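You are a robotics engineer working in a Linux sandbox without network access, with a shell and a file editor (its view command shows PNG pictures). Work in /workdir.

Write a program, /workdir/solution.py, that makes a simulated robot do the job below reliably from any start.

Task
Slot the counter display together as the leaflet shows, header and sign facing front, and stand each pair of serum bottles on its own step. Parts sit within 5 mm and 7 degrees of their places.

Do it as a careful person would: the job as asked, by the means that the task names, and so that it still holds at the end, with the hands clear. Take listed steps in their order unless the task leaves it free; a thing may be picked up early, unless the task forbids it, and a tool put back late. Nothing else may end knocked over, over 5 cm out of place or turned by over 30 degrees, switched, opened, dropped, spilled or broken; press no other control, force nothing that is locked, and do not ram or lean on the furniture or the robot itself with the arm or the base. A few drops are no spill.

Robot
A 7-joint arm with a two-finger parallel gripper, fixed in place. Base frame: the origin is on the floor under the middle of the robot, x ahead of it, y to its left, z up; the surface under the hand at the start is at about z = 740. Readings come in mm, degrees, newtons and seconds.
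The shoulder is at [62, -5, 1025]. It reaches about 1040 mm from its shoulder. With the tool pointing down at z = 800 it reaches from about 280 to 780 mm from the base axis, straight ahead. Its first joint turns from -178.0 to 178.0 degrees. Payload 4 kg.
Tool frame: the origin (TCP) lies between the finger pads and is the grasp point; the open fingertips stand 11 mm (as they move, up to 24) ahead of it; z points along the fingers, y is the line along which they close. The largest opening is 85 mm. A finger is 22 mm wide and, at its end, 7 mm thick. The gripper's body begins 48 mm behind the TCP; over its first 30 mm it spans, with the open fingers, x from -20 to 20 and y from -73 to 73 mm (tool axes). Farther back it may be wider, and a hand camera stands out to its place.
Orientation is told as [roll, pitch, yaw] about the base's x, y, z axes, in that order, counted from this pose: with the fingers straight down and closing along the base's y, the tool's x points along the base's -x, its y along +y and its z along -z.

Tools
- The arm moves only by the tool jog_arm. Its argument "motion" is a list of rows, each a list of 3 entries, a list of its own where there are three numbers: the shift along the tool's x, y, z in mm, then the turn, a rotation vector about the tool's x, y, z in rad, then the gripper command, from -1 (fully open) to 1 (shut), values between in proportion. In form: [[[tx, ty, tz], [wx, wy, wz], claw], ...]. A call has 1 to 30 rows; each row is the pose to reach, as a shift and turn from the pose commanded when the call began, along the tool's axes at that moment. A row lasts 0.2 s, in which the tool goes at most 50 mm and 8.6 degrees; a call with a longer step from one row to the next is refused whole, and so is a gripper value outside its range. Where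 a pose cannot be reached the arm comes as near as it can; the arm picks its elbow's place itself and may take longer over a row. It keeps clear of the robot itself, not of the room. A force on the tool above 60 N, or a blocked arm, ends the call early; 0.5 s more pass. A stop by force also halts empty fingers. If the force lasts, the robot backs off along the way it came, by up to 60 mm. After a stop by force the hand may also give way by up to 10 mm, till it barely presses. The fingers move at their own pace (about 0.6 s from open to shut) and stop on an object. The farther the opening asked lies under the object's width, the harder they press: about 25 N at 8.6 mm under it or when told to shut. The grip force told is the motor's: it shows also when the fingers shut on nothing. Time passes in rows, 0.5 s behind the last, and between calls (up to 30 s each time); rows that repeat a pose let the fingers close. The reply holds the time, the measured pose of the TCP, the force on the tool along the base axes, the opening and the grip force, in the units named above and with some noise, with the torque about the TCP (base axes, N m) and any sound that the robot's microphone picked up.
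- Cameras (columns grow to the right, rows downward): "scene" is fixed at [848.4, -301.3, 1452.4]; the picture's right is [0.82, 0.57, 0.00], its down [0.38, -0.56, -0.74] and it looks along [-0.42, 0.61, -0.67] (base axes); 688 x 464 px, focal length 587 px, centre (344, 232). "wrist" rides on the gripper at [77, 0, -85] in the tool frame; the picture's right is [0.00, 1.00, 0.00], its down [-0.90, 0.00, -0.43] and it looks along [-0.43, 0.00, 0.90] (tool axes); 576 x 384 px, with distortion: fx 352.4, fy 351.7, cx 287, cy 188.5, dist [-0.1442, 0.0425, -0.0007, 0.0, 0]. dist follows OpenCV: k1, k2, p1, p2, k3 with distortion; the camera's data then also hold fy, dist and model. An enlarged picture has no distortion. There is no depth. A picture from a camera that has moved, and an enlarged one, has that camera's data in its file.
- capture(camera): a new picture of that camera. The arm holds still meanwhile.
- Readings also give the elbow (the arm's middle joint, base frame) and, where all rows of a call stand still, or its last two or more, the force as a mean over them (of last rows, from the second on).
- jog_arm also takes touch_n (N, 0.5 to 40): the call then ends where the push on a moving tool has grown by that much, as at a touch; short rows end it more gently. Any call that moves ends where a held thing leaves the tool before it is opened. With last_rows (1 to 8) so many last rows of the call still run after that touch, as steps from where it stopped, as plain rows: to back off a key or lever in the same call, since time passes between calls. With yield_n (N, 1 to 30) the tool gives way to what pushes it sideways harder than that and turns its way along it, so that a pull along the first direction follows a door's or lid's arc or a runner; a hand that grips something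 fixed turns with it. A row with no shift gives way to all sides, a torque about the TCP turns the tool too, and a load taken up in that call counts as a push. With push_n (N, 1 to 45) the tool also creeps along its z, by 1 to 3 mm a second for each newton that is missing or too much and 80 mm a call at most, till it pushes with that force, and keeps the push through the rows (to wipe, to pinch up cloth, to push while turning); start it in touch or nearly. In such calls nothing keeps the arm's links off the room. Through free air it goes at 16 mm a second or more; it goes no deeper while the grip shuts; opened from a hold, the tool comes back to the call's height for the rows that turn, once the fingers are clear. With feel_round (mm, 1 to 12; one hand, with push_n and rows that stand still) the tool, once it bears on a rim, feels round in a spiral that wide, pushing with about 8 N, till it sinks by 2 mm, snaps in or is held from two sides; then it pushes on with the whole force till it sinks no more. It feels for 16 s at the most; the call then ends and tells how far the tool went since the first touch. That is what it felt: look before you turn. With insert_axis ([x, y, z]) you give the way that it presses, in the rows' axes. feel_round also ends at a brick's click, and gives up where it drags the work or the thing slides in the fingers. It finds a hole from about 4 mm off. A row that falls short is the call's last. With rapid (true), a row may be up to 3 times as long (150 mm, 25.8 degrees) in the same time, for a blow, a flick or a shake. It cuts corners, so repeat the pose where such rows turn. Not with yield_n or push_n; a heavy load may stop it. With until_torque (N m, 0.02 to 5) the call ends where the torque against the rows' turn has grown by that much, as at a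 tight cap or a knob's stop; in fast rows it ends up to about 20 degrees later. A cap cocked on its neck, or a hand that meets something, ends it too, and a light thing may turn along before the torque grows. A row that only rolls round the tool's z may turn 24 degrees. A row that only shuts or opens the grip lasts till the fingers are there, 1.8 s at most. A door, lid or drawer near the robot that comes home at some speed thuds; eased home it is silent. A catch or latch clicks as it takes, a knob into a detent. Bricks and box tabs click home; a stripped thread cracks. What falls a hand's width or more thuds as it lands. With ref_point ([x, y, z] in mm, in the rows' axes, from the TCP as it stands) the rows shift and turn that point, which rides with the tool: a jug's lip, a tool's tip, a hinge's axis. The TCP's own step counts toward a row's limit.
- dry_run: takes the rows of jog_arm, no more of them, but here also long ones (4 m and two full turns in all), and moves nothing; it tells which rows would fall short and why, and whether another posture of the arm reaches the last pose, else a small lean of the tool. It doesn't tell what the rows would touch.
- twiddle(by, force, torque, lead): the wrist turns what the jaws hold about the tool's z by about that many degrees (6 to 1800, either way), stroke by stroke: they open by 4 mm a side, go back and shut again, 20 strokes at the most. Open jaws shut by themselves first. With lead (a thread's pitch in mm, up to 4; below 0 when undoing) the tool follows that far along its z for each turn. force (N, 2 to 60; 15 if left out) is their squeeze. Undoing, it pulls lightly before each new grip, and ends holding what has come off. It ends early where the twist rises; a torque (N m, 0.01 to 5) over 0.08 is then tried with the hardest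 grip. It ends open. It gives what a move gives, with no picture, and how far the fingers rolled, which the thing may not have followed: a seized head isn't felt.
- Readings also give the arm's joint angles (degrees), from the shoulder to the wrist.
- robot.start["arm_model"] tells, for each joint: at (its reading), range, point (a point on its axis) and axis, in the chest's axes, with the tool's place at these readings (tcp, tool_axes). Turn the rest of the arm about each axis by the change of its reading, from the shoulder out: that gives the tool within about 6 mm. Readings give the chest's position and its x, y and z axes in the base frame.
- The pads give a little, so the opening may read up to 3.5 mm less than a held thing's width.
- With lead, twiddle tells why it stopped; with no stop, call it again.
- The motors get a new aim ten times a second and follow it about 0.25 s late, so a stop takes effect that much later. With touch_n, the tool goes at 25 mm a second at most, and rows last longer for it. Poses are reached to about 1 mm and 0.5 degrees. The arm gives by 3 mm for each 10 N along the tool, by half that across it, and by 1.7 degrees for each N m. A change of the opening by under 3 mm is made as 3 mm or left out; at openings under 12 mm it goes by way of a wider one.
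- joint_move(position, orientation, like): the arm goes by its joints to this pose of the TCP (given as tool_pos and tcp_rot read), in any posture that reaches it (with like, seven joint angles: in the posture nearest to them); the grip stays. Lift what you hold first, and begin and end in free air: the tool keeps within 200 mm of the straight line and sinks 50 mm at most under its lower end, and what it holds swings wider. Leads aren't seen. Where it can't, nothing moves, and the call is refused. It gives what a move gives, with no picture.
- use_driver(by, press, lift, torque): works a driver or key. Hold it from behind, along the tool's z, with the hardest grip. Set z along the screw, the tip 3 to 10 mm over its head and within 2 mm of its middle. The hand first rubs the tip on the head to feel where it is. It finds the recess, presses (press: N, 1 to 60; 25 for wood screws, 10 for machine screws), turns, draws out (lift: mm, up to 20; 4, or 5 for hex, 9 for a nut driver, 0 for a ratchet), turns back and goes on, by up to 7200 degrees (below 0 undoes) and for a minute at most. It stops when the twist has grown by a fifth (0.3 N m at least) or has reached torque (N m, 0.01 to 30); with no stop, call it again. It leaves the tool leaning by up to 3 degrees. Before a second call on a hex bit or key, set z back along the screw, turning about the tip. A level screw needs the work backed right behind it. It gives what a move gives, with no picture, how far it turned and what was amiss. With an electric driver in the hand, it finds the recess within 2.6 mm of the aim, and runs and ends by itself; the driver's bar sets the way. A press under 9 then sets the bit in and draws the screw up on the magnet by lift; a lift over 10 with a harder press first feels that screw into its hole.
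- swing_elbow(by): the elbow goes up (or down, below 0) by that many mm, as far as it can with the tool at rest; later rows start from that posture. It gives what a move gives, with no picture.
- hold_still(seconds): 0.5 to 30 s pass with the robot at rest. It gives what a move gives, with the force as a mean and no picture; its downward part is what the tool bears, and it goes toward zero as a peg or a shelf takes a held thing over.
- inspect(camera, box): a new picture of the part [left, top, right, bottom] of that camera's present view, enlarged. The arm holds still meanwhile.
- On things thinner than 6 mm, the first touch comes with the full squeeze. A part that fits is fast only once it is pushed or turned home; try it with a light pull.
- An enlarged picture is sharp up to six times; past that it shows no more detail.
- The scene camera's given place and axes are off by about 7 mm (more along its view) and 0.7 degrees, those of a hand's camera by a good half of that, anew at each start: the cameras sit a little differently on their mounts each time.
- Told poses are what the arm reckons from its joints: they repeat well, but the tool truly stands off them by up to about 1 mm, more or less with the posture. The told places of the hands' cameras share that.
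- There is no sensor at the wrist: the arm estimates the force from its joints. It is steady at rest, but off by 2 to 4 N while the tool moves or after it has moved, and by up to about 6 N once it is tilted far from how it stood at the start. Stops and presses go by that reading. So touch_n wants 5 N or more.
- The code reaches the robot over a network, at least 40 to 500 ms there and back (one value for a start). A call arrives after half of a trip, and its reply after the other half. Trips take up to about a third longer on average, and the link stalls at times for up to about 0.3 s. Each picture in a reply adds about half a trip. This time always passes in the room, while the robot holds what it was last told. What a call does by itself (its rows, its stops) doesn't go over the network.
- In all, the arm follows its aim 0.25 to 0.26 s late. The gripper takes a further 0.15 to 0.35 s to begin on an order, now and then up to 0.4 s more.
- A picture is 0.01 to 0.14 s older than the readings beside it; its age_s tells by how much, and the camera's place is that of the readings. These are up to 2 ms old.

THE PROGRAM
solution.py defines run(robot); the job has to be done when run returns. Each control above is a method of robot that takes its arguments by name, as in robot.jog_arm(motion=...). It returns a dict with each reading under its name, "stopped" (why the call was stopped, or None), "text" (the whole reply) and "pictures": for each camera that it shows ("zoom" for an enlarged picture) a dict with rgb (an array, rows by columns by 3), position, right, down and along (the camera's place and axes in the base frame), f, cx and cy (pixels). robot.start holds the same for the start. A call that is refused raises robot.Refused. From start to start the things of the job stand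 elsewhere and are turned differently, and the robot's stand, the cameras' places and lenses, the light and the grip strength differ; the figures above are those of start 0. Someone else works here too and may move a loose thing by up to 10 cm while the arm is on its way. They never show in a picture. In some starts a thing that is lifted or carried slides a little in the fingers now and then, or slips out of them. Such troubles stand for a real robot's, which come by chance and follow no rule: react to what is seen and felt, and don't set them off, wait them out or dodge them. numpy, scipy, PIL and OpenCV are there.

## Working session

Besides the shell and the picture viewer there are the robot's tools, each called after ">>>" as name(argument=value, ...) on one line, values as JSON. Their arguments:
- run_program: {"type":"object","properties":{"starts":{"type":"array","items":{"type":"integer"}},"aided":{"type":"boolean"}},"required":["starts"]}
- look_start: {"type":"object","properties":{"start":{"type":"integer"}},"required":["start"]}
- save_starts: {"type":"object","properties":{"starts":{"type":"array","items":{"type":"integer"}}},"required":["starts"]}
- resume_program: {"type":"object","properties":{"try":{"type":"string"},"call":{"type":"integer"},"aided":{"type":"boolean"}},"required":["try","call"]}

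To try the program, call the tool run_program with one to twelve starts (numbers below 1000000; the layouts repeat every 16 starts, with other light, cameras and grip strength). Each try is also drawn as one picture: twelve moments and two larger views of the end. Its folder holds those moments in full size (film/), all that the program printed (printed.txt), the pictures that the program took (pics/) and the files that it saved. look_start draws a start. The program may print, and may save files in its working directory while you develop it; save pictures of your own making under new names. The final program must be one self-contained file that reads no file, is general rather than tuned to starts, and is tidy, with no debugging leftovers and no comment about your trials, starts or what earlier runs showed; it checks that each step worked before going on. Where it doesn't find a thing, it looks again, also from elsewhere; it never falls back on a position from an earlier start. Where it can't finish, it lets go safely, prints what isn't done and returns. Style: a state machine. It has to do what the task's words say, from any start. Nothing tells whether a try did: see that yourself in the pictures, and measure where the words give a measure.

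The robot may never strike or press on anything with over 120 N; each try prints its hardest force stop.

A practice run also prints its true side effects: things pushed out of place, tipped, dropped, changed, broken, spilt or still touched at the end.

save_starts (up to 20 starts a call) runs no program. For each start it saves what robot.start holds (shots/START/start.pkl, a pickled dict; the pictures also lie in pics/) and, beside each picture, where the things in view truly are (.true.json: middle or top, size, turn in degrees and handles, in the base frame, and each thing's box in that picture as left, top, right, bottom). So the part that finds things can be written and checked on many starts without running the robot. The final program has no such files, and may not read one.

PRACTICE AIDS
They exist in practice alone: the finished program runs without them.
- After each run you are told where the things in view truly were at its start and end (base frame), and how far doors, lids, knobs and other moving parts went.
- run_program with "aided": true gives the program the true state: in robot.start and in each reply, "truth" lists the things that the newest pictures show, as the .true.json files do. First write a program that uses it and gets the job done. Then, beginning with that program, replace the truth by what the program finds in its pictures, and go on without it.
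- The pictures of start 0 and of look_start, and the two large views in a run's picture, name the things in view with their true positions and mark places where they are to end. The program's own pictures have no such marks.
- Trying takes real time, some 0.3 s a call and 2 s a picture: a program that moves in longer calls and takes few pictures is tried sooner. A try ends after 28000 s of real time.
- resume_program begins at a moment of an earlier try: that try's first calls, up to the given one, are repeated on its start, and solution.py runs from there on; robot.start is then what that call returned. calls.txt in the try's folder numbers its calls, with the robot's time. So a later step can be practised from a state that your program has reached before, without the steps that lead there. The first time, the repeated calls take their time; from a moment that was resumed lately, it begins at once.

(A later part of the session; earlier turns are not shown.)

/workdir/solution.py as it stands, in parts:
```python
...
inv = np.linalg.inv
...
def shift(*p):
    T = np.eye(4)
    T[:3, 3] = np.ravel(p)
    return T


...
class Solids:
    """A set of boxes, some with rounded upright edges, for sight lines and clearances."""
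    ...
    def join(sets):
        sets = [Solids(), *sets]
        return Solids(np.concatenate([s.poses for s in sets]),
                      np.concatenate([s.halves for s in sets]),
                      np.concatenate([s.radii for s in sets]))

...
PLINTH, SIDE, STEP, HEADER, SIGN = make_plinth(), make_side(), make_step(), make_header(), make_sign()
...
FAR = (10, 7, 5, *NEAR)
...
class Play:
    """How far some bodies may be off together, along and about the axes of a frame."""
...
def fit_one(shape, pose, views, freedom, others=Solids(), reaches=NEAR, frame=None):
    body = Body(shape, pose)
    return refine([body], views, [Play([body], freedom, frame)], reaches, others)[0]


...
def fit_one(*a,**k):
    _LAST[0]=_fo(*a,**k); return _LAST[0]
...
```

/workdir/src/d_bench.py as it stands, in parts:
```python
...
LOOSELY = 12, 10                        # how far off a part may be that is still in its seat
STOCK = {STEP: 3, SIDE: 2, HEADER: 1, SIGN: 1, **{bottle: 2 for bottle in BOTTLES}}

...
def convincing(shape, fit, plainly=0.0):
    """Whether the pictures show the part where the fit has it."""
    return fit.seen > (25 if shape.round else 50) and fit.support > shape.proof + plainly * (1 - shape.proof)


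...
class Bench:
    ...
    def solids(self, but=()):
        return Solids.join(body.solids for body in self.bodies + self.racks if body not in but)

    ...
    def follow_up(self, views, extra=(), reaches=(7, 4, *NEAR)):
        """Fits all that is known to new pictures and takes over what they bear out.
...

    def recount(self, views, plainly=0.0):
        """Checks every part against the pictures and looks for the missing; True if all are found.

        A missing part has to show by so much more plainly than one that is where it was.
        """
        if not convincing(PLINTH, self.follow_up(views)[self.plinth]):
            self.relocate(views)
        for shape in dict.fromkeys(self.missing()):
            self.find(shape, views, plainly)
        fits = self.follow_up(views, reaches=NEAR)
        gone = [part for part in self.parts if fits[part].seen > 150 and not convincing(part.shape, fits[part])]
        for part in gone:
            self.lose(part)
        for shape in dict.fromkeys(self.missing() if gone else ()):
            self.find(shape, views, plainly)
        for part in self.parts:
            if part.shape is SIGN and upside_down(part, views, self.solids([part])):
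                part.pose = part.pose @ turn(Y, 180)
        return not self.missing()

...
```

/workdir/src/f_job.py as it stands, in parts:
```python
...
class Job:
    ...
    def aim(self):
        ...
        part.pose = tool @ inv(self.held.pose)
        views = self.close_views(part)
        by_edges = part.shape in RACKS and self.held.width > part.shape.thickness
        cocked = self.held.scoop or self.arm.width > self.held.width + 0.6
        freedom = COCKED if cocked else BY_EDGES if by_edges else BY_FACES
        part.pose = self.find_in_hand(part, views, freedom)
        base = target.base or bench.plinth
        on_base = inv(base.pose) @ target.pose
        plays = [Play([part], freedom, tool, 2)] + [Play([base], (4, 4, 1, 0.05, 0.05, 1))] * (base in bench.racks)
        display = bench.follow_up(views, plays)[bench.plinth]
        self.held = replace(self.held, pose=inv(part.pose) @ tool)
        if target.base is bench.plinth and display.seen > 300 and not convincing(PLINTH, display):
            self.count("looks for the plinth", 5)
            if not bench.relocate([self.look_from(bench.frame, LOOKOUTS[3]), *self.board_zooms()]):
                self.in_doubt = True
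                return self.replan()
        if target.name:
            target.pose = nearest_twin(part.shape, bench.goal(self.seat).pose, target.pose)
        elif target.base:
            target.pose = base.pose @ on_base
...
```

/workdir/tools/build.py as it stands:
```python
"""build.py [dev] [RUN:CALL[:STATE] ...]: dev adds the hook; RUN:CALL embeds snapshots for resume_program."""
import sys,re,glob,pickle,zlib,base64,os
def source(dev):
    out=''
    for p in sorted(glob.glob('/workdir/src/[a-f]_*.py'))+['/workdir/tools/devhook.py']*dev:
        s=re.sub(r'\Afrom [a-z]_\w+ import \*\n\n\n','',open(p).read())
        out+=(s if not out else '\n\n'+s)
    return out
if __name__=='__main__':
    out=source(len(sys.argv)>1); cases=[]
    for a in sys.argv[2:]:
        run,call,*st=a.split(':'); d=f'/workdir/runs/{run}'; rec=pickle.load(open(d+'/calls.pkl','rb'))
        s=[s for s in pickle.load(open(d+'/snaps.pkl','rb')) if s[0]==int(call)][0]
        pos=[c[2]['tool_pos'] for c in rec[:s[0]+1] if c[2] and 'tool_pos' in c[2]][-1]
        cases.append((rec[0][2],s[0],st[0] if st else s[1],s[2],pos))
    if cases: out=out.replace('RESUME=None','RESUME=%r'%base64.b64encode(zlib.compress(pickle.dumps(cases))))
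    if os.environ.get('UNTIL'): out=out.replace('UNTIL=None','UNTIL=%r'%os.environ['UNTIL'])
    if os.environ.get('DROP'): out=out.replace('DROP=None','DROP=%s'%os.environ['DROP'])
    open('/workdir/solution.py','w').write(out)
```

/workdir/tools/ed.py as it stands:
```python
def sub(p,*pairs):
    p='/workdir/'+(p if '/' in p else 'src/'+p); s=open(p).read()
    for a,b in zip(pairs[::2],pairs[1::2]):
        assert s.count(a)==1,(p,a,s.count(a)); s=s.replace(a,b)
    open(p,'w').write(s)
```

```bash
cd /workdir && cat > /tmp/e1.py <<'E'
from ed import sub
sub('src/d_bench.py','''    def recount(self, views, plainly=0.0):''','''    def find_rack(self, rack, views, held):
        """Looks for a rack round where it was, since the board may have been pushed along."""
        others = Solids.join([self.solids([rack]), held.solids])
        fits = [fit_one(rack.shape, rack.pose @ shift(x, y, 0), views, ON_BOARD, others, FAR[2:])
                for x, y in product((-8, 0, 8), repeat=2)]
        best = max(fits, key=lambda fit: fit.merit)
        if convincing(rack.shape, best):
            rack.pose = best.pose

    def recount(self, views, plainly=0.0):''',
'''STOCK = {STEP''','''ON_BOARD = (4, 4, 1, 0.05, 0.05, 1)     # how far a rack may be off
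STOCK = {STEP''')
sub('src/f_job.py','''        plays = [Play([part], freedom, tool, 2)] + [Play([base], (4, 4, 1, 0.05, 0.05, 1))] * (base in bench.racks)
        display = bench.follow_up(views, plays)[bench.plinth]
        self.held = replace(self.held, pose=inv(part.pose) @ tool)
''','''        plays = [Play([part], freedom, tool, 2)] + [Play([base], ON_BOARD)] * (base in bench.racks)
        fits = bench.follow_up(views, plays)
        self.held = replace(self.held, pose=inv(part.pose) @ tool)
        if base in bench.racks and not convincing(base.shape, fits[base]):
            bench.find_rack(base, views, part)
        display = fits[bench.plinth]
''')
E
cat tools/ed.py; PYTHONPATH=tools:$PYTHONPATH python /tmp/e1.py && python tools/build.py dev && grep -n "ON_BOARD" solution.py
```

```text
def sub(p,*pairs):
    p='/workdir/'+(p if '/' in p else 'src/'+p); s=open(p).read()
    for a,b in zip(pairs[::2],pairs[1::2]):
        assert s.count(a)==1,(p,a,s.count(a)); s=s.replace(a,b)
    open(p,'w').write(s)
1047:ON_BOARD = (4, 4, 1, 0.05, 0.05, 1)     # how far a rack may be off
1337:        fits = [fit_one(rack.shape, rack.pose @ shift(x, y, 0), views, ON_BOARD, others, FAR[2:])
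2079:        plays = [Play([part], freedom, tool, 2)] + [Play([base], ON_BOARD)] * (base in bench.racks)
```

>>> run_program(starts=[378,394,400,402,403,404,405,408,409,410,412,414], aided=true)

```text
start 378: the program ran to its end; ended at 533 s after 408 calls; force stops 0; side effects: none; picture: runs/042_start378/film.png
truly, at the start (base frame, mm): display side middle [454.0, 468.0, 824.0], turned -45.0 degrees; display side middle [412.0, 511.0, 824.0], turned -45.0 degrees; display step middle [853.0, 288.0, 763.0], turned -45.0 degrees; serum bottle middle [570.0, 239.0, 782.0], turned -20.0 degrees; serum bottle middle [436.0, 355.0, 782.0], turned 142.0 degrees; display step middle [797.0, 231.0, 763.0], turned -45.0 degrees; serum bottle middle [652.0, 157.0, 782.0], turned 30.0 degrees; serum bottle middle [529.0, 280.0, 782.0], turned -45.0 degrees; display step middle [740.0, 175.0, 763.0], turned -45.0 degrees; serum bottle middle [488.0, 321.0, 782.0], turned -70.0 degrees; serum bottle middle [611.0, 198.0, 782.0], turned 5.0 degrees; display header middle [503.0, 645.0, 800.0], turned -45.0 degrees; display sign middle [348.0, 581.0, 769.0], turned -45.0 degrees
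truly, at the end (base frame, mm): display side middle [685.0, 372.0, 830.0], turned -45.0 degrees; display side middle [585.0, 470.0, 830.0], turned -45.0 degrees; display step middle [666.0, 453.0, 867.0], turned -45.0 degrees; serum bottle middle [615.0, 354.0, 850.0], turned -20.0 degrees; serum bottle middle [570.0, 399.0, 850.0], turned 148.0 degrees; display step middle [630.0, 415.0, 837.0], turned -45.0 degrees; serum bottle middle [651.0, 391.0, 880.0], turned 53.0 degrees; serum bottle middle [607.0, 438.0, 880.0], turned -25.0 degrees; display step middle [592.0, 377.0, 807.0], turned -45.0 degrees; serum bottle middle [643.0, 475.0, 910.0], turned -59.0 degrees; serum bottle middle [689.0, 430.0, 910.0], turned 1.0 degrees; display header middle [691.0, 478.0, 912.0], turned -45.0 degrees; display sign middle [559.0, 345.0, 781.0], turned -45.0 degrees; display work board middle [598.0, 385.0, 750.0], turned -45.0 degrees; display plinth middle [628.0, 414.0, 761.0], turned -45.0 degrees
The display stands complete.

start 394: the program ran to its end; ended at 615 s after 406 calls; force stops 0; side effects: none; picture: runs/042_start394/film.png
truly, at the start (base frame, mm): display side middle [454.0, 468.0, 824.0], turned -45.0 degrees; display side middle [412.0, 511.0, 824.0], turned -45.0 degrees; display step middle [853.0, 288.0, 763.0], turned -45.0 degrees; serum bottle middle [570.0, 239.0, 782.0], turned -20.0 degrees; serum bottle middle [436.0, 355.0, 782.0], turned 142.0 degrees; display step middle [797.0, 231.0, 763.0], turned -45.0 degrees; serum bottle middle [652.0, 157.0, 782.0], turned 30.0 degrees; serum bottle middle [529.0, 280.0, 782.0], turned -45.0 degrees; display step middle [740.0, 175.0, 763.0], turned -45.0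 degrees; serum bottle middle [488.0, 321.0, 782.0], turned -70.0 degrees; serum bottle middle [611.0, 198.0, 782.0], turned 5.0 degrees; display header middle [503.0, 645.0, 800.0], turned -45.0 degrees; display sign middle [348.0, 581.0, 769.0], turned -45.0 degrees; display work board middle [599.0, 387.0, 750.0], turned -45.0 degrees; display plinth middle [628.0, 416.0, 761.0], turned -45.0 degrees
truly, at the end (base frame, mm): display side middle [685.0, 370.0, 830.0], turned -45.0 degrees; display side middle [586.0, 470.0, 830.0], turned -45.0 degrees; display step middle [667.0, 451.0, 867.0], turned -45.0 degrees; serum bottle middle [615.0, 354.0, 850.0], turned -19.0 degrees; serum bottle middle [570.0, 400.0, 850.0], turned 144.0 degrees; display step middle [630.0, 413.0, 837.0], turned -45.0 degrees; serum bottle middle [652.0, 391.0, 880.0], turned 54.0 degrees; serum bottle middle [607.0, 437.0, 880.0], turned -32.0 degrees; display step middle [592.0, 377.0, 807.0], turned -45.0 degrees; serum bottle middle [645.0, 475.0, 910.0], turned -71.0 degrees; serum bottle middle [690.0, 429.0, 910.0], turned -11.0 degrees; display header middle [692.0, 476.0, 912.0], turned -45.0 degrees; display sign middle [559.0, 343.0, 781.0], turned -45.0 degrees; display work board middle [600.0, 383.0, 750.0], turned -45.0 degrees; display plinth middle [629.0, 412.0, 761.0], turned -45.0 degrees
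The display stands complete.

start 400: the program ran to its end; ended at 545 s after 374 calls; force stops 0; side effects: none; picture: runs/042_start400/film.png
truly, at the start (base frame, mm): display side middle [313.0, 397.0, 824.0], turned -45.0 degrees; display side middle [270.0, 440.0, 824.0], turned -45.0 degrees; display step middle [712.0, 217.0, 763.0], turned -45.0 degrees; serum bottle middle [429.0, 168.0, 782.0], turned -20.0 degrees; serum bottle middle [313.0, 301.0, 782.0], turned -23.0 degrees; display step middle [655.0, 161.0, 763.0], turned -45.0 degrees; serum bottle middle [511.0, 86.0, 782.0], turned 30.0 degrees; serum bottle middle [400.0, 219.0, 782.0], turned -45.0 degrees; display step middle [599.0, 104.0, 763.0], turned -45.0 degrees; serum bottle middle [346.0, 250.0, 782.0], turned -70.0 degrees; serum bottle middle [470.0, 127.0, 782.0], turned 5.0 degrees; display header middle [362.0, 574.0, 800.0], turned -45.0 degrees; display sign middle [206.0, 511.0, 769.0], turned -45.0 degrees; display work board middle [458.0, 316.0, 750.0], turned -45.0 degrees; display plinth middle [486.0, 345.0, 761.0], turned -45.0 degrees
truly, at the end (base frame, mm): display side middle [543.0, 304.0, 830.0], turned -45.0 degrees; display side middle [444.0, 403.0, 830.0], turned -45.0 degrees; display step middle [525.0, 385.0, 867.0], turned -45.0 degrees; serum bottle middle [471.0, 287.0, 850.0], turned -16.0 degrees; serum bottle middle [427.0, 333.0, 850.0], turned -30.0 degrees; display step middle [487.0, 348.0, 837.0], turned -45.0 degrees; serum bottle middle [510.0, 325.0, 880.0], turned 55.0 degrees; serum bottle middle [465.0, 370.0, 880.0], turned -32.0 degrees; display step middle [450.0, 310.0, 807.0], turned -45.0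 degrees; serum bottle middle [501.0, 408.0, 910.0], turned -71.0 degrees; serum bottle middle [548.0, 364.0, 910.0], turned 33.0 degrees; display header middle [551.0, 409.0, 912.0], turned -45.0 degrees; display sign middle [418.0, 277.0, 781.0], turned -45.0 degrees; display work board middle [458.0, 316.0, 750.0], turned -45.0 degrees; display plinth middle [487.0, 346.0, 761.0], turned -45.0 degrees
The display stands complete.

start 402: the program ran to its end; ended at 536 s after 351 calls; force stops 0; side effects: none; picture: runs/042_start402/film.png
truly, at the start (base frame, mm): display side middle [313.0, 397.0, 824.0], turned -45.0 degrees; display side middle [270.0, 440.0, 824.0], turned -45.0 degrees; display step middle [712.0, 217.0, 763.0], turned -45.0 degrees; serum bottle middle [429.0, 168.0, 782.0], turned -20.0 degrees; serum bottle middle [293.0, 315.0, 782.0], turned 21.0 degrees; display step middle [655.0, 161.0, 763.0], turned -45.0 degrees; serum bottle middle [511.0, 86.0, 782.0], turned 30.0 degrees; serum bottle middle [387.0, 209.0, 782.0], turned -45.0 degrees; display step middle [599.0, 104.0, 763.0], turned -45.0 degrees; serum bottle middle [346.0, 250.0, 782.0], turned -70.0 degrees; serum bottle middle [485.0, 136.0, 782.0], turned -149.0 degrees; display header middle [362.0, 574.0, 800.0], turned -45.0 degrees; display sign middle [206.0, 511.0, 769.0], turned -45.0 degrees; display plinth middle [486.0, 345.0, 761.0], turned -45.0 degrees; display work board middle [458.0, 316.0, 750.0], turned -45.0 degrees; display leaflet middle [613.0, 607.0, 873.0], turned -57.0 degrees
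truly, at the end (base frame, mm): display side middle [546.0, 301.0, 830.0], turned -45.0 degrees; display side middle [447.0, 400.0, 830.0], turned -45.0 degrees; display step middle [528.0, 383.0, 867.0], turned -45.0 degrees; serum bottle middle [476.0, 285.0, 850.0], turned -20.0 degrees; serum bottle middle [432.0, 329.0, 850.0], turned 18.0 degrees; display step middle [491.0, 345.0, 837.0], turned -45.0 degrees; serum bottle middle [513.0, 323.0, 880.0], turned 55.0 degrees; serum bottle middle [468.0, 368.0, 880.0], turned -30.0 degrees; display step middle [454.0, 308.0, 807.0], turned -45.0 degrees; serum bottle middle [506.0, 406.0, 910.0], turned -72.0 degrees; serum bottle middle [550.0, 360.0, 910.0], turned -119.0 degrees; display header middle [553.0, 407.0, 912.0], turned -45.0 degrees; display sign middle [420.0, 275.0, 781.0], turned -45.0 degrees; display work board middle [458.0, 315.0, 750.0], turned -45.0 degrees; display plinth middle [490.0, 345.0, 761.0], turned -45.0 degrees
The display stands complete.

start 403: the program ran to its end; ended at 506 s after 354 calls; force stops 0; side effects: none; picture: runs/042_start403/film.png
truly, at the start (base frame, mm): display side middle [277.0, 574.0, 824.0], turned -45.0 degrees; display side middle [235.0, 617.0, 824.0], turned -45.0 degrees; display step middle [677.0, 394.0, 763.0], turned -45.0 degrees; serum bottle middle [393.0, 345.0, 782.0], turned -20.0 degrees; serum bottle middle [252.0, 500.0, 782.0], turned -98.0 degrees; display step middle [620.0, 337.0, 763.0], turned -45.0 degrees; serum bottle middle [475.0, 263.0, 782.0], turned 30.0 degrees; serum bottle middle [358.0, 399.0, 782.0], turned 75.0 degrees; display step middle [564.0, 281.0, 763.0], turned -45.0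 degrees; serum bottle middle [311.0, 427.0, 782.0], turned -70.0 degrees; serum bottle middle [434.0, 304.0, 782.0], turned 5.0 degrees; display header middle [327.0, 751.0, 800.0], turned -45.0 degrees; display sign middle [171.0, 687.0, 769.0], turned -45.0 degrees; display work board middle [422.0, 493.0, 750.0], turned -45.0 degrees; display plinth middle [451.0, 522.0, 761.0], turned -45.0 degrees
truly, at the end (base frame, mm): display side middle [510.0, 480.0, 830.0], turned -45.0 degrees; display side middle [410.0, 578.0, 830.0], turned -45.0 degrees; display step middle [492.0, 560.0, 867.0], turned 136.0 degrees; serum bottle middle [395.0, 508.0, 850.0], turned -7.0 degrees; serum bottle middle [440.0, 463.0, 850.0], turned -118.0 degrees; display step middle [454.0, 524.0, 837.0], turned 135.0 degrees; serum bottle middle [431.0, 546.0, 880.0], turned 52.0 degrees; serum bottle middle [477.0, 501.0, 880.0], turned 72.0 degrees; display step middle [418.0, 485.0, 807.0], turned 135.0 degrees; serum bottle middle [515.0, 538.0, 910.0], turned -91.0 degrees; serum bottle middle [469.0, 582.0, 910.0], turned 25.0 degrees; display header middle [516.0, 586.0, 912.0], turned -45.0 degrees; display sign middle [384.0, 453.0, 781.0], turned -45.0 degrees; display work board middle [422.0, 493.0, 750.0], turned -45.0 degrees; display plinth middle [453.0, 522.0, 761.0], turned -45.0 degrees
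The display stands complete.

start 404: the program ran to its end; ended at 505 s after 352 calls; force stops 0; side effects: none; picture: runs/042_start404/film.png
truly, at the start (base frame, mm): display side middle [383.0, 468.0, 824.0], turned -45.0 degrees; display side middle [341.0, 511.0, 824.0], turned -45.0 degrees; display step middle [783.0, 288.0, 763.0], turned -45.0 degrees; serum bottle middle [503.0, 256.0, 782.0], turned -175.0 degrees; serum bottle middle [376.0, 362.0, 782.0], turned -95.0 degrees; display step middle [726.0, 231.0, 763.0], turned -45.0 degrees; serum bottle middle [581.0, 157.0, 782.0], turned 30.0 degrees; serum bottle middle [458.0, 280.0, 782.0], turned -45.0 degrees; display step middle [670.0, 175.0, 763.0], turned -45.0 degrees; serum bottle middle [417.0, 321.0, 782.0], turned -70.0 degrees; serum bottle middle [540.0, 198.0, 782.0], turned 5.0 degrees; display header middle [433.0, 645.0, 800.0], turned -45.0 degrees; display sign middle [277.0, 581.0, 769.0], turned -45.0 degrees; display work board middle [528.0, 387.0, 750.0], turned -45.0 degrees
truly, at the end (base frame, mm): display side middle [616.0, 373.0, 830.0], turned -45.0 degrees; display side middle [516.0, 471.0, 830.0], turned -45.0 degrees; display step middle [598.0, 453.0, 867.0], turned -44.0 degrees; serum bottle middle [547.0, 356.0, 850.0], turned -176.0 degrees; serum bottle middle [500.0, 401.0, 850.0], turned -96.0 degrees; display step middle [561.0, 416.0, 837.0], turned -44.0 degrees; serum bottle middle [585.0, 393.0, 880.0], turned 49.0 degrees; serum bottle middle [538.0, 439.0, 880.0], turned -20.0 degrees; display step middle [523.0, 379.0, 807.0], turned -45.0 degrees; serum bottle middle [574.0, 475.0, 910.0], turned -60.0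 degrees; serum bottle middle [620.0, 430.0, 910.0], turned 21.0 degrees; display header middle [622.0, 479.0, 912.0], turned -44.0 degrees; display sign middle [490.0, 346.0, 781.0], turned -45.0 degrees; display work board middle [528.0, 387.0, 750.0], turned -45.0 degrees; display plinth middle [559.0, 415.0, 761.0], turned -45.0 degrees
The display stands complete.

start 405: the program ran to its end; ended at 561 s after 388 calls; force stops 0; side effects: none; picture: runs/042_start405/film.png
truly, at the start (base frame, mm): display side middle [313.0, 468.0, 824.0], turned -45.0 degrees; display side middle [270.0, 511.0, 824.0], turned -45.0 degrees; display step middle [712.0, 288.0, 763.0], turned -45.0 degrees; serum bottle middle [429.0, 239.0, 782.0], turned -20.0 degrees; serum bottle middle [305.0, 362.0, 782.0], turned -95.0 degrees; display step middle [655.0, 231.0, 763.0], turned -45.0 degrees; serum bottle middle [491.0, 149.0, 782.0], turned 39.0 degrees; serum bottle middle [387.0, 280.0, 782.0], turned -45.0 degrees; display step middle [590.0, 201.0, 763.0], turned 137.0 degrees; serum bottle middle [346.0, 321.0, 782.0], turned -70.0 degrees; serum bottle middle [470.0, 198.0, 782.0], turned 5.0 degrees; display header middle [362.0, 645.0, 800.0], turned -45.0 degrees; display sign middle [206.0, 581.0, 769.0], turned -45.0 degrees; display work board middle [457.0, 387.0, 750.0], turned -45.0 degrees; display plinth middle [486.0, 416.0, 761.0], turned -45.0 degrees
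truly, at the end (base frame, mm): display side middle [545.0, 373.0, 830.0], turned -45.0 degrees; display side middle [447.0, 473.0, 830.0], turned -45.0 degrees; display step middle [528.0, 454.0, 867.0], turned -45.0 degrees; serum bottle middle [474.0, 357.0, 850.0], turned -7.0 degrees; serum bottle middle [430.0, 402.0, 850.0], turned -104.0 degrees; display step middle [490.0, 417.0, 837.0], turned -46.0 degrees; serum bottle middle [513.0, 394.0, 880.0], turned 60.0 degrees; serum bottle middle [467.0, 440.0, 880.0], turned -42.0 degrees; display step middle [453.0, 380.0, 807.0], turned 135.0 degrees; serum bottle middle [506.0, 476.0, 910.0], turned -68.0 degrees; serum bottle middle [551.0, 431.0, 910.0], turned 25.0 degrees; display header middle [552.0, 479.0, 912.0], turned -45.0 degrees; display sign middle [419.0, 348.0, 781.0], turned -46.0 degrees; display work board middle [458.0, 387.0, 750.0], turned -45.0 degrees; display plinth middle [489.0, 416.0, 761.0], turned -45.0 degrees
The display stands complete.

start 408: the program ran to its end; ended at 567 s after 403 calls; force stops 0; side effects: none; picture: runs/042_start408/film.png
truly, at the start (base frame, mm): display side middle [383.0, 468.0, 824.0], turned -45.0 degrees; display side middle [341.0, 511.0, 824.0], turned -45.0 degrees; display step middle [783.0, 288.0, 763.0], turned -45.0 degrees; serum bottle middle [499.0, 239.0, 782.0], turned -20.0 degrees; serum bottle middle [376.0, 362.0, 782.0], turned -95.0 degrees; display step middle [726.0, 231.0, 763.0], turned -45.0 degrees; serum bottle middle [581.0, 157.0, 782.0], turned 30.0 degrees; serum bottle middle [458.0, 280.0, 782.0], turned -45.0 degrees; display step middle [670.0, 175.0, 763.0], turned -45.0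 degrees; serum bottle middle [417.0, 321.0, 782.0], turned -70.0 degrees; serum bottle middle [540.0, 198.0, 782.0], turned 5.0 degrees; display header middle [433.0, 645.0, 800.0], turned -45.0 degrees; display sign middle [277.0, 581.0, 769.0], turned -45.0 degrees
truly, at the end (base frame, mm): display side middle [616.0, 373.0, 830.0], turned -45.0 degrees; display side middle [517.0, 472.0, 830.0], turned -45.0 degrees; display step middle [598.0, 454.0, 867.0], turned -45.0 degrees; serum bottle middle [545.0, 357.0, 850.0], turned -19.0 degrees; serum bottle middle [501.0, 402.0, 850.0], turned -101.0 degrees; display step middle [561.0, 416.0, 837.0], turned -45.0 degrees; serum bottle middle [584.0, 394.0, 880.0], turned -13.0 degrees; serum bottle middle [539.0, 439.0, 880.0], turned -40.0 degrees; display step middle [524.0, 379.0, 807.0], turned -45.0 degrees; serum bottle middle [575.0, 477.0, 910.0], turned -66.0 degrees; serum bottle middle [621.0, 431.0, 910.0], turned 9.0 degrees; display header middle [623.0, 479.0, 912.0], turned -45.0 degrees; display sign middle [490.0, 347.0, 781.0], turned -45.0 degrees; display work board middle [528.0, 387.0, 750.0], turned -45.0 degrees; display plinth middle [559.0, 416.0, 761.0], turned -45.0 degrees
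The display stands complete.

start 409: the program ran to its end; ended at 502 s after 351 calls; force stops 0; side effects: none; picture: runs/042_start409/film.png
truly, at the start (base frame, mm): display side middle [348.0, 503.0, 824.0], turned -45.0 degrees; display side middle [305.0, 546.0, 824.0], turned -45.0 degrees; display step middle [747.0, 323.0, 763.0], turned -45.0 degrees; serum bottle middle [464.0, 274.0, 782.0], turned -20.0 degrees; serum bottle middle [341.0, 397.0, 782.0], turned -95.0 degrees; display step middle [691.0, 267.0, 763.0], turned -45.0 degrees; serum bottle middle [546.0, 192.0, 782.0], turned 30.0 degrees; serum bottle middle [423.0, 315.0, 782.0], turned -45.0 degrees; display step middle [634.0, 210.0, 763.0], turned -45.0 degrees; serum bottle middle [397.0, 351.0, 782.0], turned -71.0 degrees; serum bottle middle [505.0, 233.0, 782.0], turned 5.0 degrees; display header middle [397.0, 680.0, 800.0], turned -45.0 degrees; display sign middle [242.0, 617.0, 769.0], turned -45.0 degrees
truly, at the end (base frame, mm): display side middle [579.0, 410.0, 830.0], turned -45.0 degrees; display side middle [479.0, 509.0, 830.0], turned -45.0 degrees; display step middle [560.0, 492.0, 867.0], turned -45.0 degrees; serum bottle middle [509.0, 394.0, 850.0], turned -4.0 degrees; serum bottle middle [463.0, 438.0, 850.0], turned -98.0 degrees; display step middle [523.0, 454.0, 837.0], turned -45.0 degrees; serum bottle middle [545.0, 431.0, 880.0], turned 56.0 degrees; serum bottle middle [501.0, 477.0, 880.0], turned -45.0 degrees; display step middle [486.0, 416.0, 807.0], turned -45.0 degrees; serum bottle middle [537.0, 516.0, 910.0], turned -122.0 degrees; serum bottle middle [583.0, 470.0, 910.0], turned 22.0 degrees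; display header middle [585.0, 517.0, 912.0], turned -45.0 degrees; display sign middle [453.0, 383.0, 781.0], turned -45.0 degrees; display work board middle [493.0, 422.0, 750.0], turned -45.0 degrees; display plinth middle [522.0, 452.0, 761.0], turned -45.0 degrees
The display stands complete.

start 410: the program ran to its end; ended at 549 s after 416 calls; force stops 0; side effects: none; picture: runs/042_start410/film.png
truly, at the start (base frame, mm): display side middle [454.0, 468.0, 824.0], turned -45.0 degrees; display side middle [412.0, 511.0, 824.0], turned -45.0 degrees; display step middle [853.0, 288.0, 763.0], turned -45.0 degrees; serum bottle middle [570.0, 239.0, 782.0], turned -20.0 degrees; serum bottle middle [436.0, 355.0, 782.0], turned 142.0 degrees; display step middle [797.0, 231.0, 763.0], turned -45.0 degrees; serum bottle middle [652.0, 157.0, 782.0], turned 30.0 degrees; serum bottle middle [529.0, 280.0, 782.0], turned -45.0 degrees; display step middle [740.0, 175.0, 763.0], turned -45.0 degrees; serum bottle middle [488.0, 321.0, 782.0], turned -70.0 degrees; serum bottle middle [611.0, 198.0, 782.0], turned 5.0 degrees; display header middle [503.0, 645.0, 800.0], turned -45.0 degrees; display sign middle [348.0, 581.0, 769.0], turned -45.0 degrees; display work board middle [599.0, 387.0, 750.0], turned -45.0 degrees; display plinth middle [628.0, 416.0, 761.0], turned -45.0 degrees
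truly, at the end (base frame, mm): display side middle [684.0, 373.0, 830.0], turned -45.0 degrees; display side middle [584.0, 472.0, 830.0], turned -45.0 degrees; display step middle [665.0, 454.0, 867.0], turned -45.0 degrees; serum bottle middle [613.0, 356.0, 850.0], turned -17.0 degrees; serum bottle middle [569.0, 402.0, 850.0], turned 148.0 degrees; display step middle [628.0, 416.0, 837.0], turned -45.0 degrees; serum bottle middle [650.0, 393.0, 880.0], turned 51.0 degrees; serum bottle middle [605.0, 439.0, 880.0], turned -34.0 degrees; display step middle [591.0, 379.0, 807.0], turned -45.0 degrees; serum bottle middle [642.0, 477.0, 910.0], turned -80.0 degrees; serum bottle middle [687.0, 432.0, 910.0], turned -13.0 degrees; display header middle [691.0, 479.0, 912.0], turned -45.0 degrees; display sign middle [558.0, 345.0, 781.0], turned -45.0 degrees; display work board middle [598.0, 386.0, 750.0], turned -45.0 degrees; display plinth middle [627.0, 415.0, 761.0], turned -45.0 degrees
The display stands complete.

start 412: the program ran to its end; ended at 528 s after 392 calls; force stops 0; side effects: none; picture: runs/042_start412/film.png
truly, at the start (base frame, mm): display side middle [419.0, 433.0, 824.0], turned -45.0 degrees; display side middle [376.0, 475.0, 824.0], turned -45.0 degrees; display step middle [818.0, 252.0, 763.0], turned -45.0 degrees; serum bottle middle [549.0, 211.0, 782.0], turned 156.0 degrees; serum bottle middle [419.0, 337.0, 782.0], turned -121.0 degrees; display step middle [762.0, 196.0, 763.0], turned -45.0 degrees; serum bottle middle [640.0, 124.0, 782.0], turned -106.0 degrees; serum bottle middle [494.0, 245.0, 782.0], turned -45.0 degrees; display step middle [705.0, 139.0, 763.0], turned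 -45.0 degrees; serum bottle middle [453.0, 286.0, 782.0], turned -70.0 degrees; serum bottle middle [576.0, 163.0, 782.0], turned 5.0 degrees; display header middle [468.0, 610.0, 800.0], turned -45.0 degrees; display sign middle [313.0, 546.0, 769.0], turned -45.0 degrees; display work board middle [564.0, 351.0, 750.0], turned -45.0 degrees; display plinth middle [593.0, 380.0, 761.0], turned -45.0 degrees
truly, at the end (base frame, mm): display side middle [651.0, 338.0, 830.0], turned -45.0 degrees; display side middle [551.0, 438.0, 830.0], turned -45.0 degrees; display step middle [633.0, 419.0, 867.0], turned -45.0 degrees; serum bottle middle [580.0, 322.0, 850.0], turned 156.0 degrees; serum bottle middle [535.0, 367.0, 850.0], turned -116.0 degrees; display step middle [595.0, 382.0, 837.0], turned -45.0 degrees; serum bottle middle [618.0, 359.0, 880.0], turned -83.0 degrees; serum bottle middle [573.0, 405.0, 880.0], turned -22.0 degrees; display step middle [557.0, 345.0, 807.0], turned -45.0 degrees; serum bottle middle [610.0, 442.0, 910.0], turned -60.0 degrees; serum bottle middle [655.0, 397.0, 910.0], turned 23.0 degrees; display header middle [657.0, 445.0, 912.0], turned -45.0 degrees; display sign middle [525.0, 312.0, 781.0], turned -45.0 degrees; display work board middle [564.0, 352.0, 750.0], turned -45.0 degrees; display plinth middle [594.0, 381.0, 761.0], turned -45.0 degrees
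The display stands complete.

start 414: the program ran to its end; ended at 528 s after 380 calls; force stops 0; side effects: none; picture: runs/042_start414/film.png
truly, at the start (base frame, mm): display side middle [277.0, 574.0, 824.0], turned -45.0 degrees; display side middle [235.0, 617.0, 824.0], turned -45.0 degrees; display step middle [677.0, 394.0, 763.0], turned -45.0 degrees; serum bottle middle [393.0, 345.0, 782.0], turned -20.0 degrees; serum bottle middle [257.0, 493.0, 782.0], turned 98.0 degrees; display step middle [620.0, 337.0, 763.0], turned -45.0 degrees; serum bottle middle [475.0, 263.0, 782.0], turned 30.0 degrees; serum bottle middle [352.0, 386.0, 782.0], turned -45.0 degrees; display step middle [564.0, 281.0, 763.0], turned -45.0 degrees; serum bottle middle [311.0, 427.0, 782.0], turned -70.0 degrees; serum bottle middle [438.0, 291.0, 782.0], turned 114.0 degrees; display header middle [327.0, 751.0, 800.0], turned -45.0 degrees; display sign middle [171.0, 687.0, 769.0], turned -45.0 degrees; display work board middle [422.0, 493.0, 750.0], turned -45.0 degrees; display plinth middle [451.0, 522.0, 761.0], turned -45.0 degrees
truly, at the end (base frame, mm): display side middle [508.0, 480.0, 830.0], turned -45.0 degrees; display side middle [408.0, 579.0, 830.0], turned -45.0 degrees; display step middle [489.0, 561.0, 867.0], turned 135.0 degrees; serum bottle middle [392.0, 508.0, 850.0], turned -5.0 degrees; serum bottle middle [438.0, 464.0, 850.0], turned 69.0 degrees; display step middle [452.0, 524.0, 837.0], turned 135.0 degrees; serum bottle middle [474.0, 502.0, 880.0], turned 42.0 degrees; serum bottle middle [429.0, 546.0, 880.0], turned -44.0 degrees; display step middle [415.0, 486.0, 807.0], turned 135.0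 degrees; serum bottle middle [512.0, 538.0, 910.0], turned -77.0 degrees; serum bottle middle [466.0, 584.0, 910.0], turned 167.0 degrees; display header middle [514.0, 585.0, 912.0], turned -45.0 degrees; display sign middle [381.0, 454.0, 781.0], turned -45.0 degrees; display work board middle [422.0, 493.0, 750.0], turned -45.0 degrees; display plinth middle [451.0, 523.0, 761.0], turned -45.0 degrees
The display stands complete.
```

```bash
cd /workdir && PYTHONPATH=tools:$PYTHONPATH python tools/lg.py 042 12
```

```text
== 042_start378 layout 10 533s The display stands complete.
   middle step  109 161s aim>insert slip(-0.2 0.1 1.9 -3.6 0.2 -0.6) fit 798/0.91 err(-1.9 -1.1 -0.2) tilt 4/4 | base fit 2027/0.97 err(-1.9 -0.8 -0.5) tilt 0/0
   top step     120 176s choose>approach top step cost 11.8 to '' lean 13.75 0.0 tilt 10 10 w44 at(249.7 -90.7 15.3)t0
   top step     134 194s aim>carry slip(-0.3 -0.8 6.7 -11.4 0.1 -1.8) fit 804/0.96 err(-0.6 0.2 0.1) tilt 12/12 | base fit 387/0.98 err(-2.1 -1.1 -0.4) tilt 0/0
   header       173 245s choose>approach header cost 10.7 to '' lean 7.75 0.0 tilt 15 15 w6 at(-160.0 -85.6 52.5)t0
   header       186 268s lift>EXC 
   header       187 271s recover>carry 
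   END worst mm bottle 1.7, deg side 0
== 042_start394 layout 10 614s The display stands complete.
   front step   84 146s aim>insert slip(-0.5 0.8 5.0 -0.6 -0.6 -0.0) fit 767/0.97 err(-0.7 -0.5 -2.1) tilt 1/1 | base fit 1908/0.98 err(-1.7 -0.5 -2.4) tilt 0/0
   middle step  109 184s aim>insert slip(-0.8 -0.3 2.0 -3.9 0.1 -0.4) fit 806/0.90 err(-1.0 0.1 -2.2) tilt 4/3 | base fit 2178/0.96 err(-1.4 -0.6 -2.1) tilt 0/0
   top step     120 201s choose>approach top step cost 11.8 to '' lean 14.0 0.0 tilt 10 10 w44 at(250.0 -90.7 15.2)t0
   top step     134 224s aim>carry slip(-0.5 -0.8 6.5 -7.6 0.2 -0.3) fit 895/0.99 err(-1.0 -0.6 -2.3) tilt 8/8 | base fit 7/1.00 err(-1.3 -0.3 -2.0) tilt 0/0
   header       173 278s choose>approach header cost 10.6 to '' lean 7.75 0.0 tilt 0 0 w6 at(-160.0 -85.8 52.5)t0
   header       185 301s lift>EXC 
   header       186 305s recover>carry 
   left pink bo 339 521s aim>insert slip(-1.1 -1.5 4.0 0.1 1.6 0.0) fit 523/0.90 err(-1.0 -1.2 -3.0) tilt 1/1 | base fit 3517/0.88 err(-1.4 -1.0 -2.1) tilt 0/0
   END worst mm bottle 2.5, deg side 0
== 042_start400 layout 0 545s The display stands complete.
   middle step  95 148s approach>search  fit 1048/0.15 err(-4.9 54.2 -0.7) tilt 0/0
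   middle step  99 196s search>choose missing [] step(258.8 -95.4 15.3)t0 err(1.8 -0.7 -0.6) tilt 0/0 cpu52
   END worst mm bottle 2.7, deg side 0
== 042_start402 layout 2 535s The display stands complete.
   END worst mm bottle 2.3, deg side 0
== 042_start403 layout 3 506s The display stands complete.
   END worst mm step 2.0, deg step 1
== 042_start404 layout 4 505s The display stands complete.
   left side    59 106s aim>insert slip(3.8 -0.4 18.0 0.4 -0.4 0.3) fit 1078/0.96 err(-0.3 -1.9 -1.6) tilt 0/0 | base fit 2507/0.98 err(0.0 -1.5 -2.4) tilt 0/0
   top step     134 210s aim>insert slip(-2.1 0.5 2.6 -4.2 0.1 -0.5) fit 801/0.83 err(-0.8 -1.7 -2.5) tilt 2/3 | base fit 1837/0.96 err(-0.1 -2.2 -2.6) tilt 0/0
   right pink b 310 448s aim>insert slip(0.5 0.6 3.9 -0.1 0.5 -0.0) fit 528/0.88 err(0.2 -2.6 -3.7) tilt 1/1 | base fit 3419/0.88 err(1.3 -2.1 -2.7) tilt 0/0
   END worst mm bottle 2.9, deg step 1
== 042_start405 layout 5 560s The display stands complete.
   sign         334 489s aim>carry slip(0.7 1.2 -2.1 -0.3 0.1 -0.2) fit 356/0.96 err(0.5 0.8 -0.7) tilt 0/0 | base fit 2162/0.96 err(0.9 1.5 -0.9) tilt 0/0
   sign         364 537s insert>aim stops [13.4, 12.7] left 36.6 F(-0.4 0.8 0.7) probes 7
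   END worst mm bottle 1.8, deg step 1
== 042_start408 layout 8 567s The display stands complete.
   top step     134 203s aim>insert slip(0.0 -0.4 3.3 -4.0 -0.2 -0.4) fit 843/0.91 err(2.4 -0.4 -1.6) tilt 2/2 | base fit 1676/0.95 err(2.6 0.1 -1.4) tilt 0/0
   header       160 247s aim>insert slip(-3.7 0.2 13.7 -0.1 -0.1 -0.2) fit 1524/0.90 err(2.6 0.6 -1.3) tilt 12/11 | base fit 2682/0.97 err(2.4 0.2 -1.1) tilt 0/0
   right yellow    ! 260 stopped in row 4: the held thing left the tool; the commanded pose is  [] F [0.1, -1.3, 0.0] w 0.0
   right yellow 259 370s carry>EXC 
   right yellow 260 373s recover>search 
   right yellow 262 384s search>choose missing [] yell(154.4 -155.3 13.6)t90 err(3.3 0.1 -1.4) tilt 0/0
   right yellow 271 384s choose>approach right yellow bottle cost 5.6 to '' lean 0.0 0.0 tilt 35 55 w26 at(199.6 -165.9 33.6)t0
   END worst mm bottle 2.1, deg side 0
== 042_start409 layout 9 501s The display stands complete.
   left purple  184 287s aim>insert slip(-0.2 1.5 4.9 -0.1 0.6 0.0) fit 479/0.87 err(0.8 -0.7 -4.0) tilt 1/0 | base fit 3568/0.94 err(-0.3 -0.4 -2.9) tilt 0/0
   END worst mm bottle 3.4, deg side 0
== 042_start410 layout 10 548s The display stands complete.
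   middle step  109 159s aim>insert slip(0.1 -1.5 2.2 -3.9 -0.2 -0.4) fit 639/0.93 err(0.7 0.1 -1.9) tilt 4/4 | base fit 2231/0.97 err(0.4 0.7 -2.0) tilt 0/0
   top step     120 176s choose>approach top step cost 12.2 to '' lean 14.25 0.0 tilt 10 10 w44 at(249.8 -90.7 15.1)t0
   top step     134 195s aim>carry slip(-0.8 -3.0 4.6 -10.0 -0.4 -1.8) fit 704/0.99 err(-0.2 1.0 -0.6) tilt 10/11 | base fit 34/0.78 err(0.1 0.6 -2.8) tilt 0/0
   header       173 246s choose>approach header cost 10.7 to '' lean 7.5 0.0 tilt 15 15 w6 at(-160.1 -85.6 52.5)t0
   header       186 271s lift>EXC 
   header       187 274s recover>carry 
   header       192 290s insert>aim stops [11.4, 11.2] left 35.7 F(0.4 -0.8 -0.7) probes 7
   END worst mm bottle 2.1, deg side 0
== 042_start412 layout 12 528s The display stands complete.
   right side   36 78s insert>aim stops [17.6, 17.7] left 41.7 F(1.9 0.2 -1.7) probes 7
   top step     143 209s aim>carry slip(0.6 -2.1 3.4 -6.6 -0.0 -1.3) fit 868/0.89 err(-0.5 0.7 0.0) tilt 5/5 | base fit 1630/0.96 err(0.3 0.3 -0.1) tilt 0/0
   sign         347 470s aim>carry slip(1.3 1.0 -2.8 -0.4 -0.1 -0.3) fit 385/0.95 err(0.5 0.8 -0.4) tilt 0/0 | base fit 1961/0.95 err(0.0 0.5 -0.2) tilt 0/0
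   END worst mm header 1.5, deg side 0
== 042_start414 layout 14 528s The display stands complete.
   sign         335 470s aim>carry slip(0.4 -1.1 -2.2 -0.2 1.2 0.2) fit 315/0.93 err(-0.9 -0.8 1.0) tilt 1/1 | base fit 2123/0.94 err(-1.5 -0.7 0.3) tilt 0/0
   END worst mm bottle 1.5, deg side 0
```

```bash
cd /workdir && cat src/c_arm.py
```

```text
from b_vision import *


# ------------------------------------------------------------------ the arm

DOWN = np.diag([-1.0, 1.0, -1.0, 1.0])      # the tool's axes at a reading of [0, 0, 0]
ROW_SHIFT, ROW_TURN = 40.0, 7.5             # the longest rows in free air


class Arm:
    """Moves the tool through poses and keeps the latest readings."""

    def __init__(self, robot):
        self.robot, self.reading = robot, robot.start
        self.claw = -1.0
        model = robot.start["arm_model"]
        joints = np.array(model["point"], float)
        self.shoulder = np.r_[joints[0, :2], joints[1, 2]] + robot.start["chest position"]
        self.upper, self.fore = norm(joints[3] - joints[1]), norm(joints[5] - joints[3])
        self.hand_length = norm(model["tcp"] - joints[5])
        self.span = self.upper + self.fore - 7
        self.ranges = np.array(model["range"], float)

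    @property
    def pose(self):
        T = shift(self.reading["tool_pos"])
        T[:3, :3] = Rotation.from_euler("xyz", self.reading["tcp_rot"], degrees=True).as_matrix()
        return T @ DOWN

    @property
    def width(self):
        return float(self.reading["width"])

    @property
    def solids(self):
        """The hand, the forearm and the upper arm as they stand."""
        elbow = np.array(self.reading["elbow"], float)
        links = [hand_solids(self.width).at(self.pose)]
        for end in (self.shoulder, self.wrist(self.pose)):
            axis = np.cross(Z, end - elbow)
            link = shift((elbow + end) / 2) @ turn(unit(axis), angle(Z, end - elbow))
            links.append(Solids(link, (55, 55, norm(end - elbow) / 2 + 40), 55))
        return Solids.join(links)

    @property
    def strained(self):
        """Whether a joint stands at an end of its range."""
        return np.abs(self.ranges.T - self.reading["joint angles"]).min() < 3

    def wrist(self, T):
        return place(T) - T[:3, 2] * self.hand_length

    def stretch(self, T):
        return norm(self.wrist(T) - self.shoulder)

    def outward(self, point):
        return unit((point - self.shoulder) * [1, 1, 0])

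    def forearm(self, wrist):
        """The way from the elbow to the wrist, with the elbow up."""
        distance = np.clip(norm(wrist - self.shoulder), 0.3 * self.span, self.span)
        cosine = (distance ** 2 + self.fore ** 2 - self.upper ** 2) / (2 * distance * self.fore)
        ray = unit(wrist - self.shoulder)
        return ray * cosine + unit(ray * ray[2] - Z) * np.sqrt(1 - cosine ** 2)

    def forearm_axes(self, wrist):
        """The forearm's way, and the ways across it to its right and to its upper side."""
        forearm, right = self.forearm(wrist), np.cross(self.outward(wrist), Z)
        return forearm, right, np.cross(right, forearm)

    def unrolled(self, point, fingers):
        """The tool's pose at a point with its fingers along a way, when the wrist is bent but not wound."""
        forearm, _, over = self.forearm_axes(point - fingers * self.hand_length)
        x = over - (forearm + fingers) * (fingers @ over) / (1 + forearm @ fingers)
        T = shift(point)
        T[:3, :3] = np.array([x, np.cross(fingers, x), fingers]).T
        return T

    def roll(self, T):
        """How far the hand is wound, from -180 to 180; it can't pass from one end to the other."""
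        return heading(T[:3, 0] @ self.unrolled(place(T), T[:3, 2])[:3, :3])

    def at_ease(self, T):
        """Whether the elbow and the wrist keep well within their ranges at a pose."""
        forearm, right, over = self.forearm_axes(self.wrist(T))
        fingers, roll = T[:3, 2], self.roll(T)
        bend, sideways = angle(forearm, fingers), heading([-fingers @ over, -fingers @ right])
        if bend > 20 and abs(sideways) < 100:
            free = bend < 113 and abs(roll) < 170 and abs(roll - sideways) < 158
        else:
            free = bend < 45 and abs(roll) < 100
        return free and 0.38 * self.span < self.stretch(T) <= self.span + 1

    def lean(self, T, pivot=None, axis=None, slack=0.0):
        """Leans a pose about an axis till it is within reach; returns it and the angle."""
        if self.stretch(T) <= self.span - slack:
            return T, 0.0
        pivot = place(T) if pivot is None else pivot
        toward = np.cross(self.outward(place(T)), Z)
        axis = toward if axis is None else axis * (1 if axis @ toward > 0 else -1)
        angles = np.arange(0, 70, 0.25)
        turns = Rotation.from_rotvec(angles[:, None] * axis, degrees=True)
        within = norm(turns.apply(self.wrist(T) - pivot) + pivot - self.shoulder, axis=1) <= self.span - slack
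        if not within.any():
            return T, np.inf
        return turned_about(pivot, axis, angles[within.argmax()]) @ T, angles[within.argmax()]

    def sweep(self, start, end, corners, midway):
        """Poses by way of three corners that turn from start to end without winding the wrist up.

        midway is the share of the turn that is done at the middle corner.
        """
        knots = np.array([place(start), *corners, place(end)])
        shares = np.array([0, 0, midway, 1, 1])
        rolls = self.roll(start), self.roll(end)
        turning = max(abs(rolls[1] - rolls[0]) / 7, angle(start[:3, 2], end[:3, 2]) / 5)
        counts = np.maximum(norm(np.diff(knots, axis=0), axis=1) / 15, np.diff(shares) * turning)
        marks = np.r_[0, np.cumsum(counts + 1e-6)]
        poses = []
        for mark in np.linspace(0, marks[-1], int(marks[-1]) + 2)[1:-1]:
            share = np.interp(mark, marks, shares)
            point = np.array([np.interp(mark, marks, knot) for knot in knots.T])
            fingers = unit(start[:3, 2] * (1 - share) + end[:3, 2] * share - Z * 1e-3)
            T = self.unrolled(point, fingers) @ turn(Z, np.interp(share, (0, 1), rolls))
            poses.append(self.lean(T, slack=min(mark, marks[-1] - mark, 6))[0])
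        return poses + [end]

    def follow(self, poses, speed=1.0, rest=0, **options):
        """Moves through the poses, each at a share of the full speed; False if the arm was stopped."""
        poses = [self.pose, *poses]
        changes = np.array([offset(a, b) for a, b in zip(poses, poses[1:])])
        spans = np.maximum(norm(changes[:, :3], axis=1) / ROW_SHIFT, norm(changes[:, 3:], axis=1) / ROW_TURN)
        clock = np.r_[0, np.cumsum(spans / speed + 1e-6)]
        rows = []
        for moment in np.linspace(0, clock[-1], int(clock[-1]) + 2)[1:]:
            k = min(np.searchsorted(clock, moment), len(changes)) - 1
            rows.append(poses[k] @ twist(changes[k] * (moment - clock[k]) / (clock[k + 1] - clock[k])))
        rows += rows[-1:] * rest
        for first in range(0, len(rows), 30):
            steps = [offset(self.pose, T) for T in rows[first:first + 30]]
            motion = [[s[:3].tolist(), np.radians(s[3:]).tolist(), self.claw] for s in steps]
            self.reading = self.robot.jog_arm(motion=motion, **options)
            miss = offset(self.pose, rows[first:first + 30][-1])
            if self.reading["stopped"] or norm(miss[:3]) > 9 or norm(miss[3:]) > 4:
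                return False
        return True

    def unwind(self, T):
        """Goes through free air to a pose, in the elbow-up posture that the plans count on."""
        like = [heading(self.outward(self.wrist(T))), 20, 0, 85, 0, 75, -self.roll(T)]
        angles = Rotation.from_matrix((T @ DOWN)[:3, :3]).as_euler("xyz", degrees=True)
        self.reading = self.robot.joint_move(position=place(T).tolist(), orientation=angles.tolist(),
                                             like=[float(joint) for joint in like])

    def raise_elbow(self):
        wrist = self.wrist(self.pose)
        if self.reading["elbow"][2] < (wrist - self.forearm(wrist) * self.fore)[2] - 30:
            self.reading = self.robot.swing_elbow(by=200)

    def settle(self, T):
        """Takes up what a move fell short of its end."""
        for _ in range(3):
            miss = offset(self.pose, T)
            if norm(miss[:3]) < 0.25 and norm(miss[3:]) < 0.15 or not self.follow([T], 0.3):
                break

    def grip(self, opening):
        self.claw = float(np.clip(1 - opening / 42.5, -1, 1))
        self.follow([self.pose], rest=3)


class Eyes:
    """Takes pictures with both cameras."""

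    def __init__(self, arm):
        self.arm = arm
        self.cameras = {"scene": Camera(), "wrist": Camera(on_hand=True)}
        self.first = {name: self.view(arm.reading["pictures"][name], name) for name in self.cameras}
        for view in self.first.values():
            view.camera.balance(view.brightest(), BRIGHTEST_RGB)
        self.mount = inv(arm.pose) @ self.first["wrist"].told

    def view(self, picture, camera):
        return View(picture, self.cameras[camera], self.arm.solids)

    def look(self, camera):
        return self.view(self.arm.robot.capture(camera=camera)["pictures"][camera], camera)

    def zoom(self, points):
        """An enlarged picture from the scene camera round these points."""
        whole = self.first["scene"]
        size = np.array([whole.width, whole.height])
        at = whole.project(points)
        half = size / 2 * np.clip(((np.ptp(at, axis=0) + 16) / size).max(), 1 / 6, 0.9)
        middle = np.clip((at.min(0) + at.max(0)) / 2, half, size - half)
        box = [int(round(edge)) for edge in (*(middle - half), *(middle + half))]
        return self.view(self.arm.robot.inspect(camera="scene", box=box)["pictures"]["zoom"], "scene")

    def facing(self, point, attitude, distance):
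        """The tool's pose, turned like attitude, from which its camera looks at a point."""
        T = attitude.copy()
        sight = (T @ self.mount @ turn(X, 8))[:3, 2]
        T[:3, 3] = point - sight * distance - T[:3, :3] @ place(self.mount)
        return T
```

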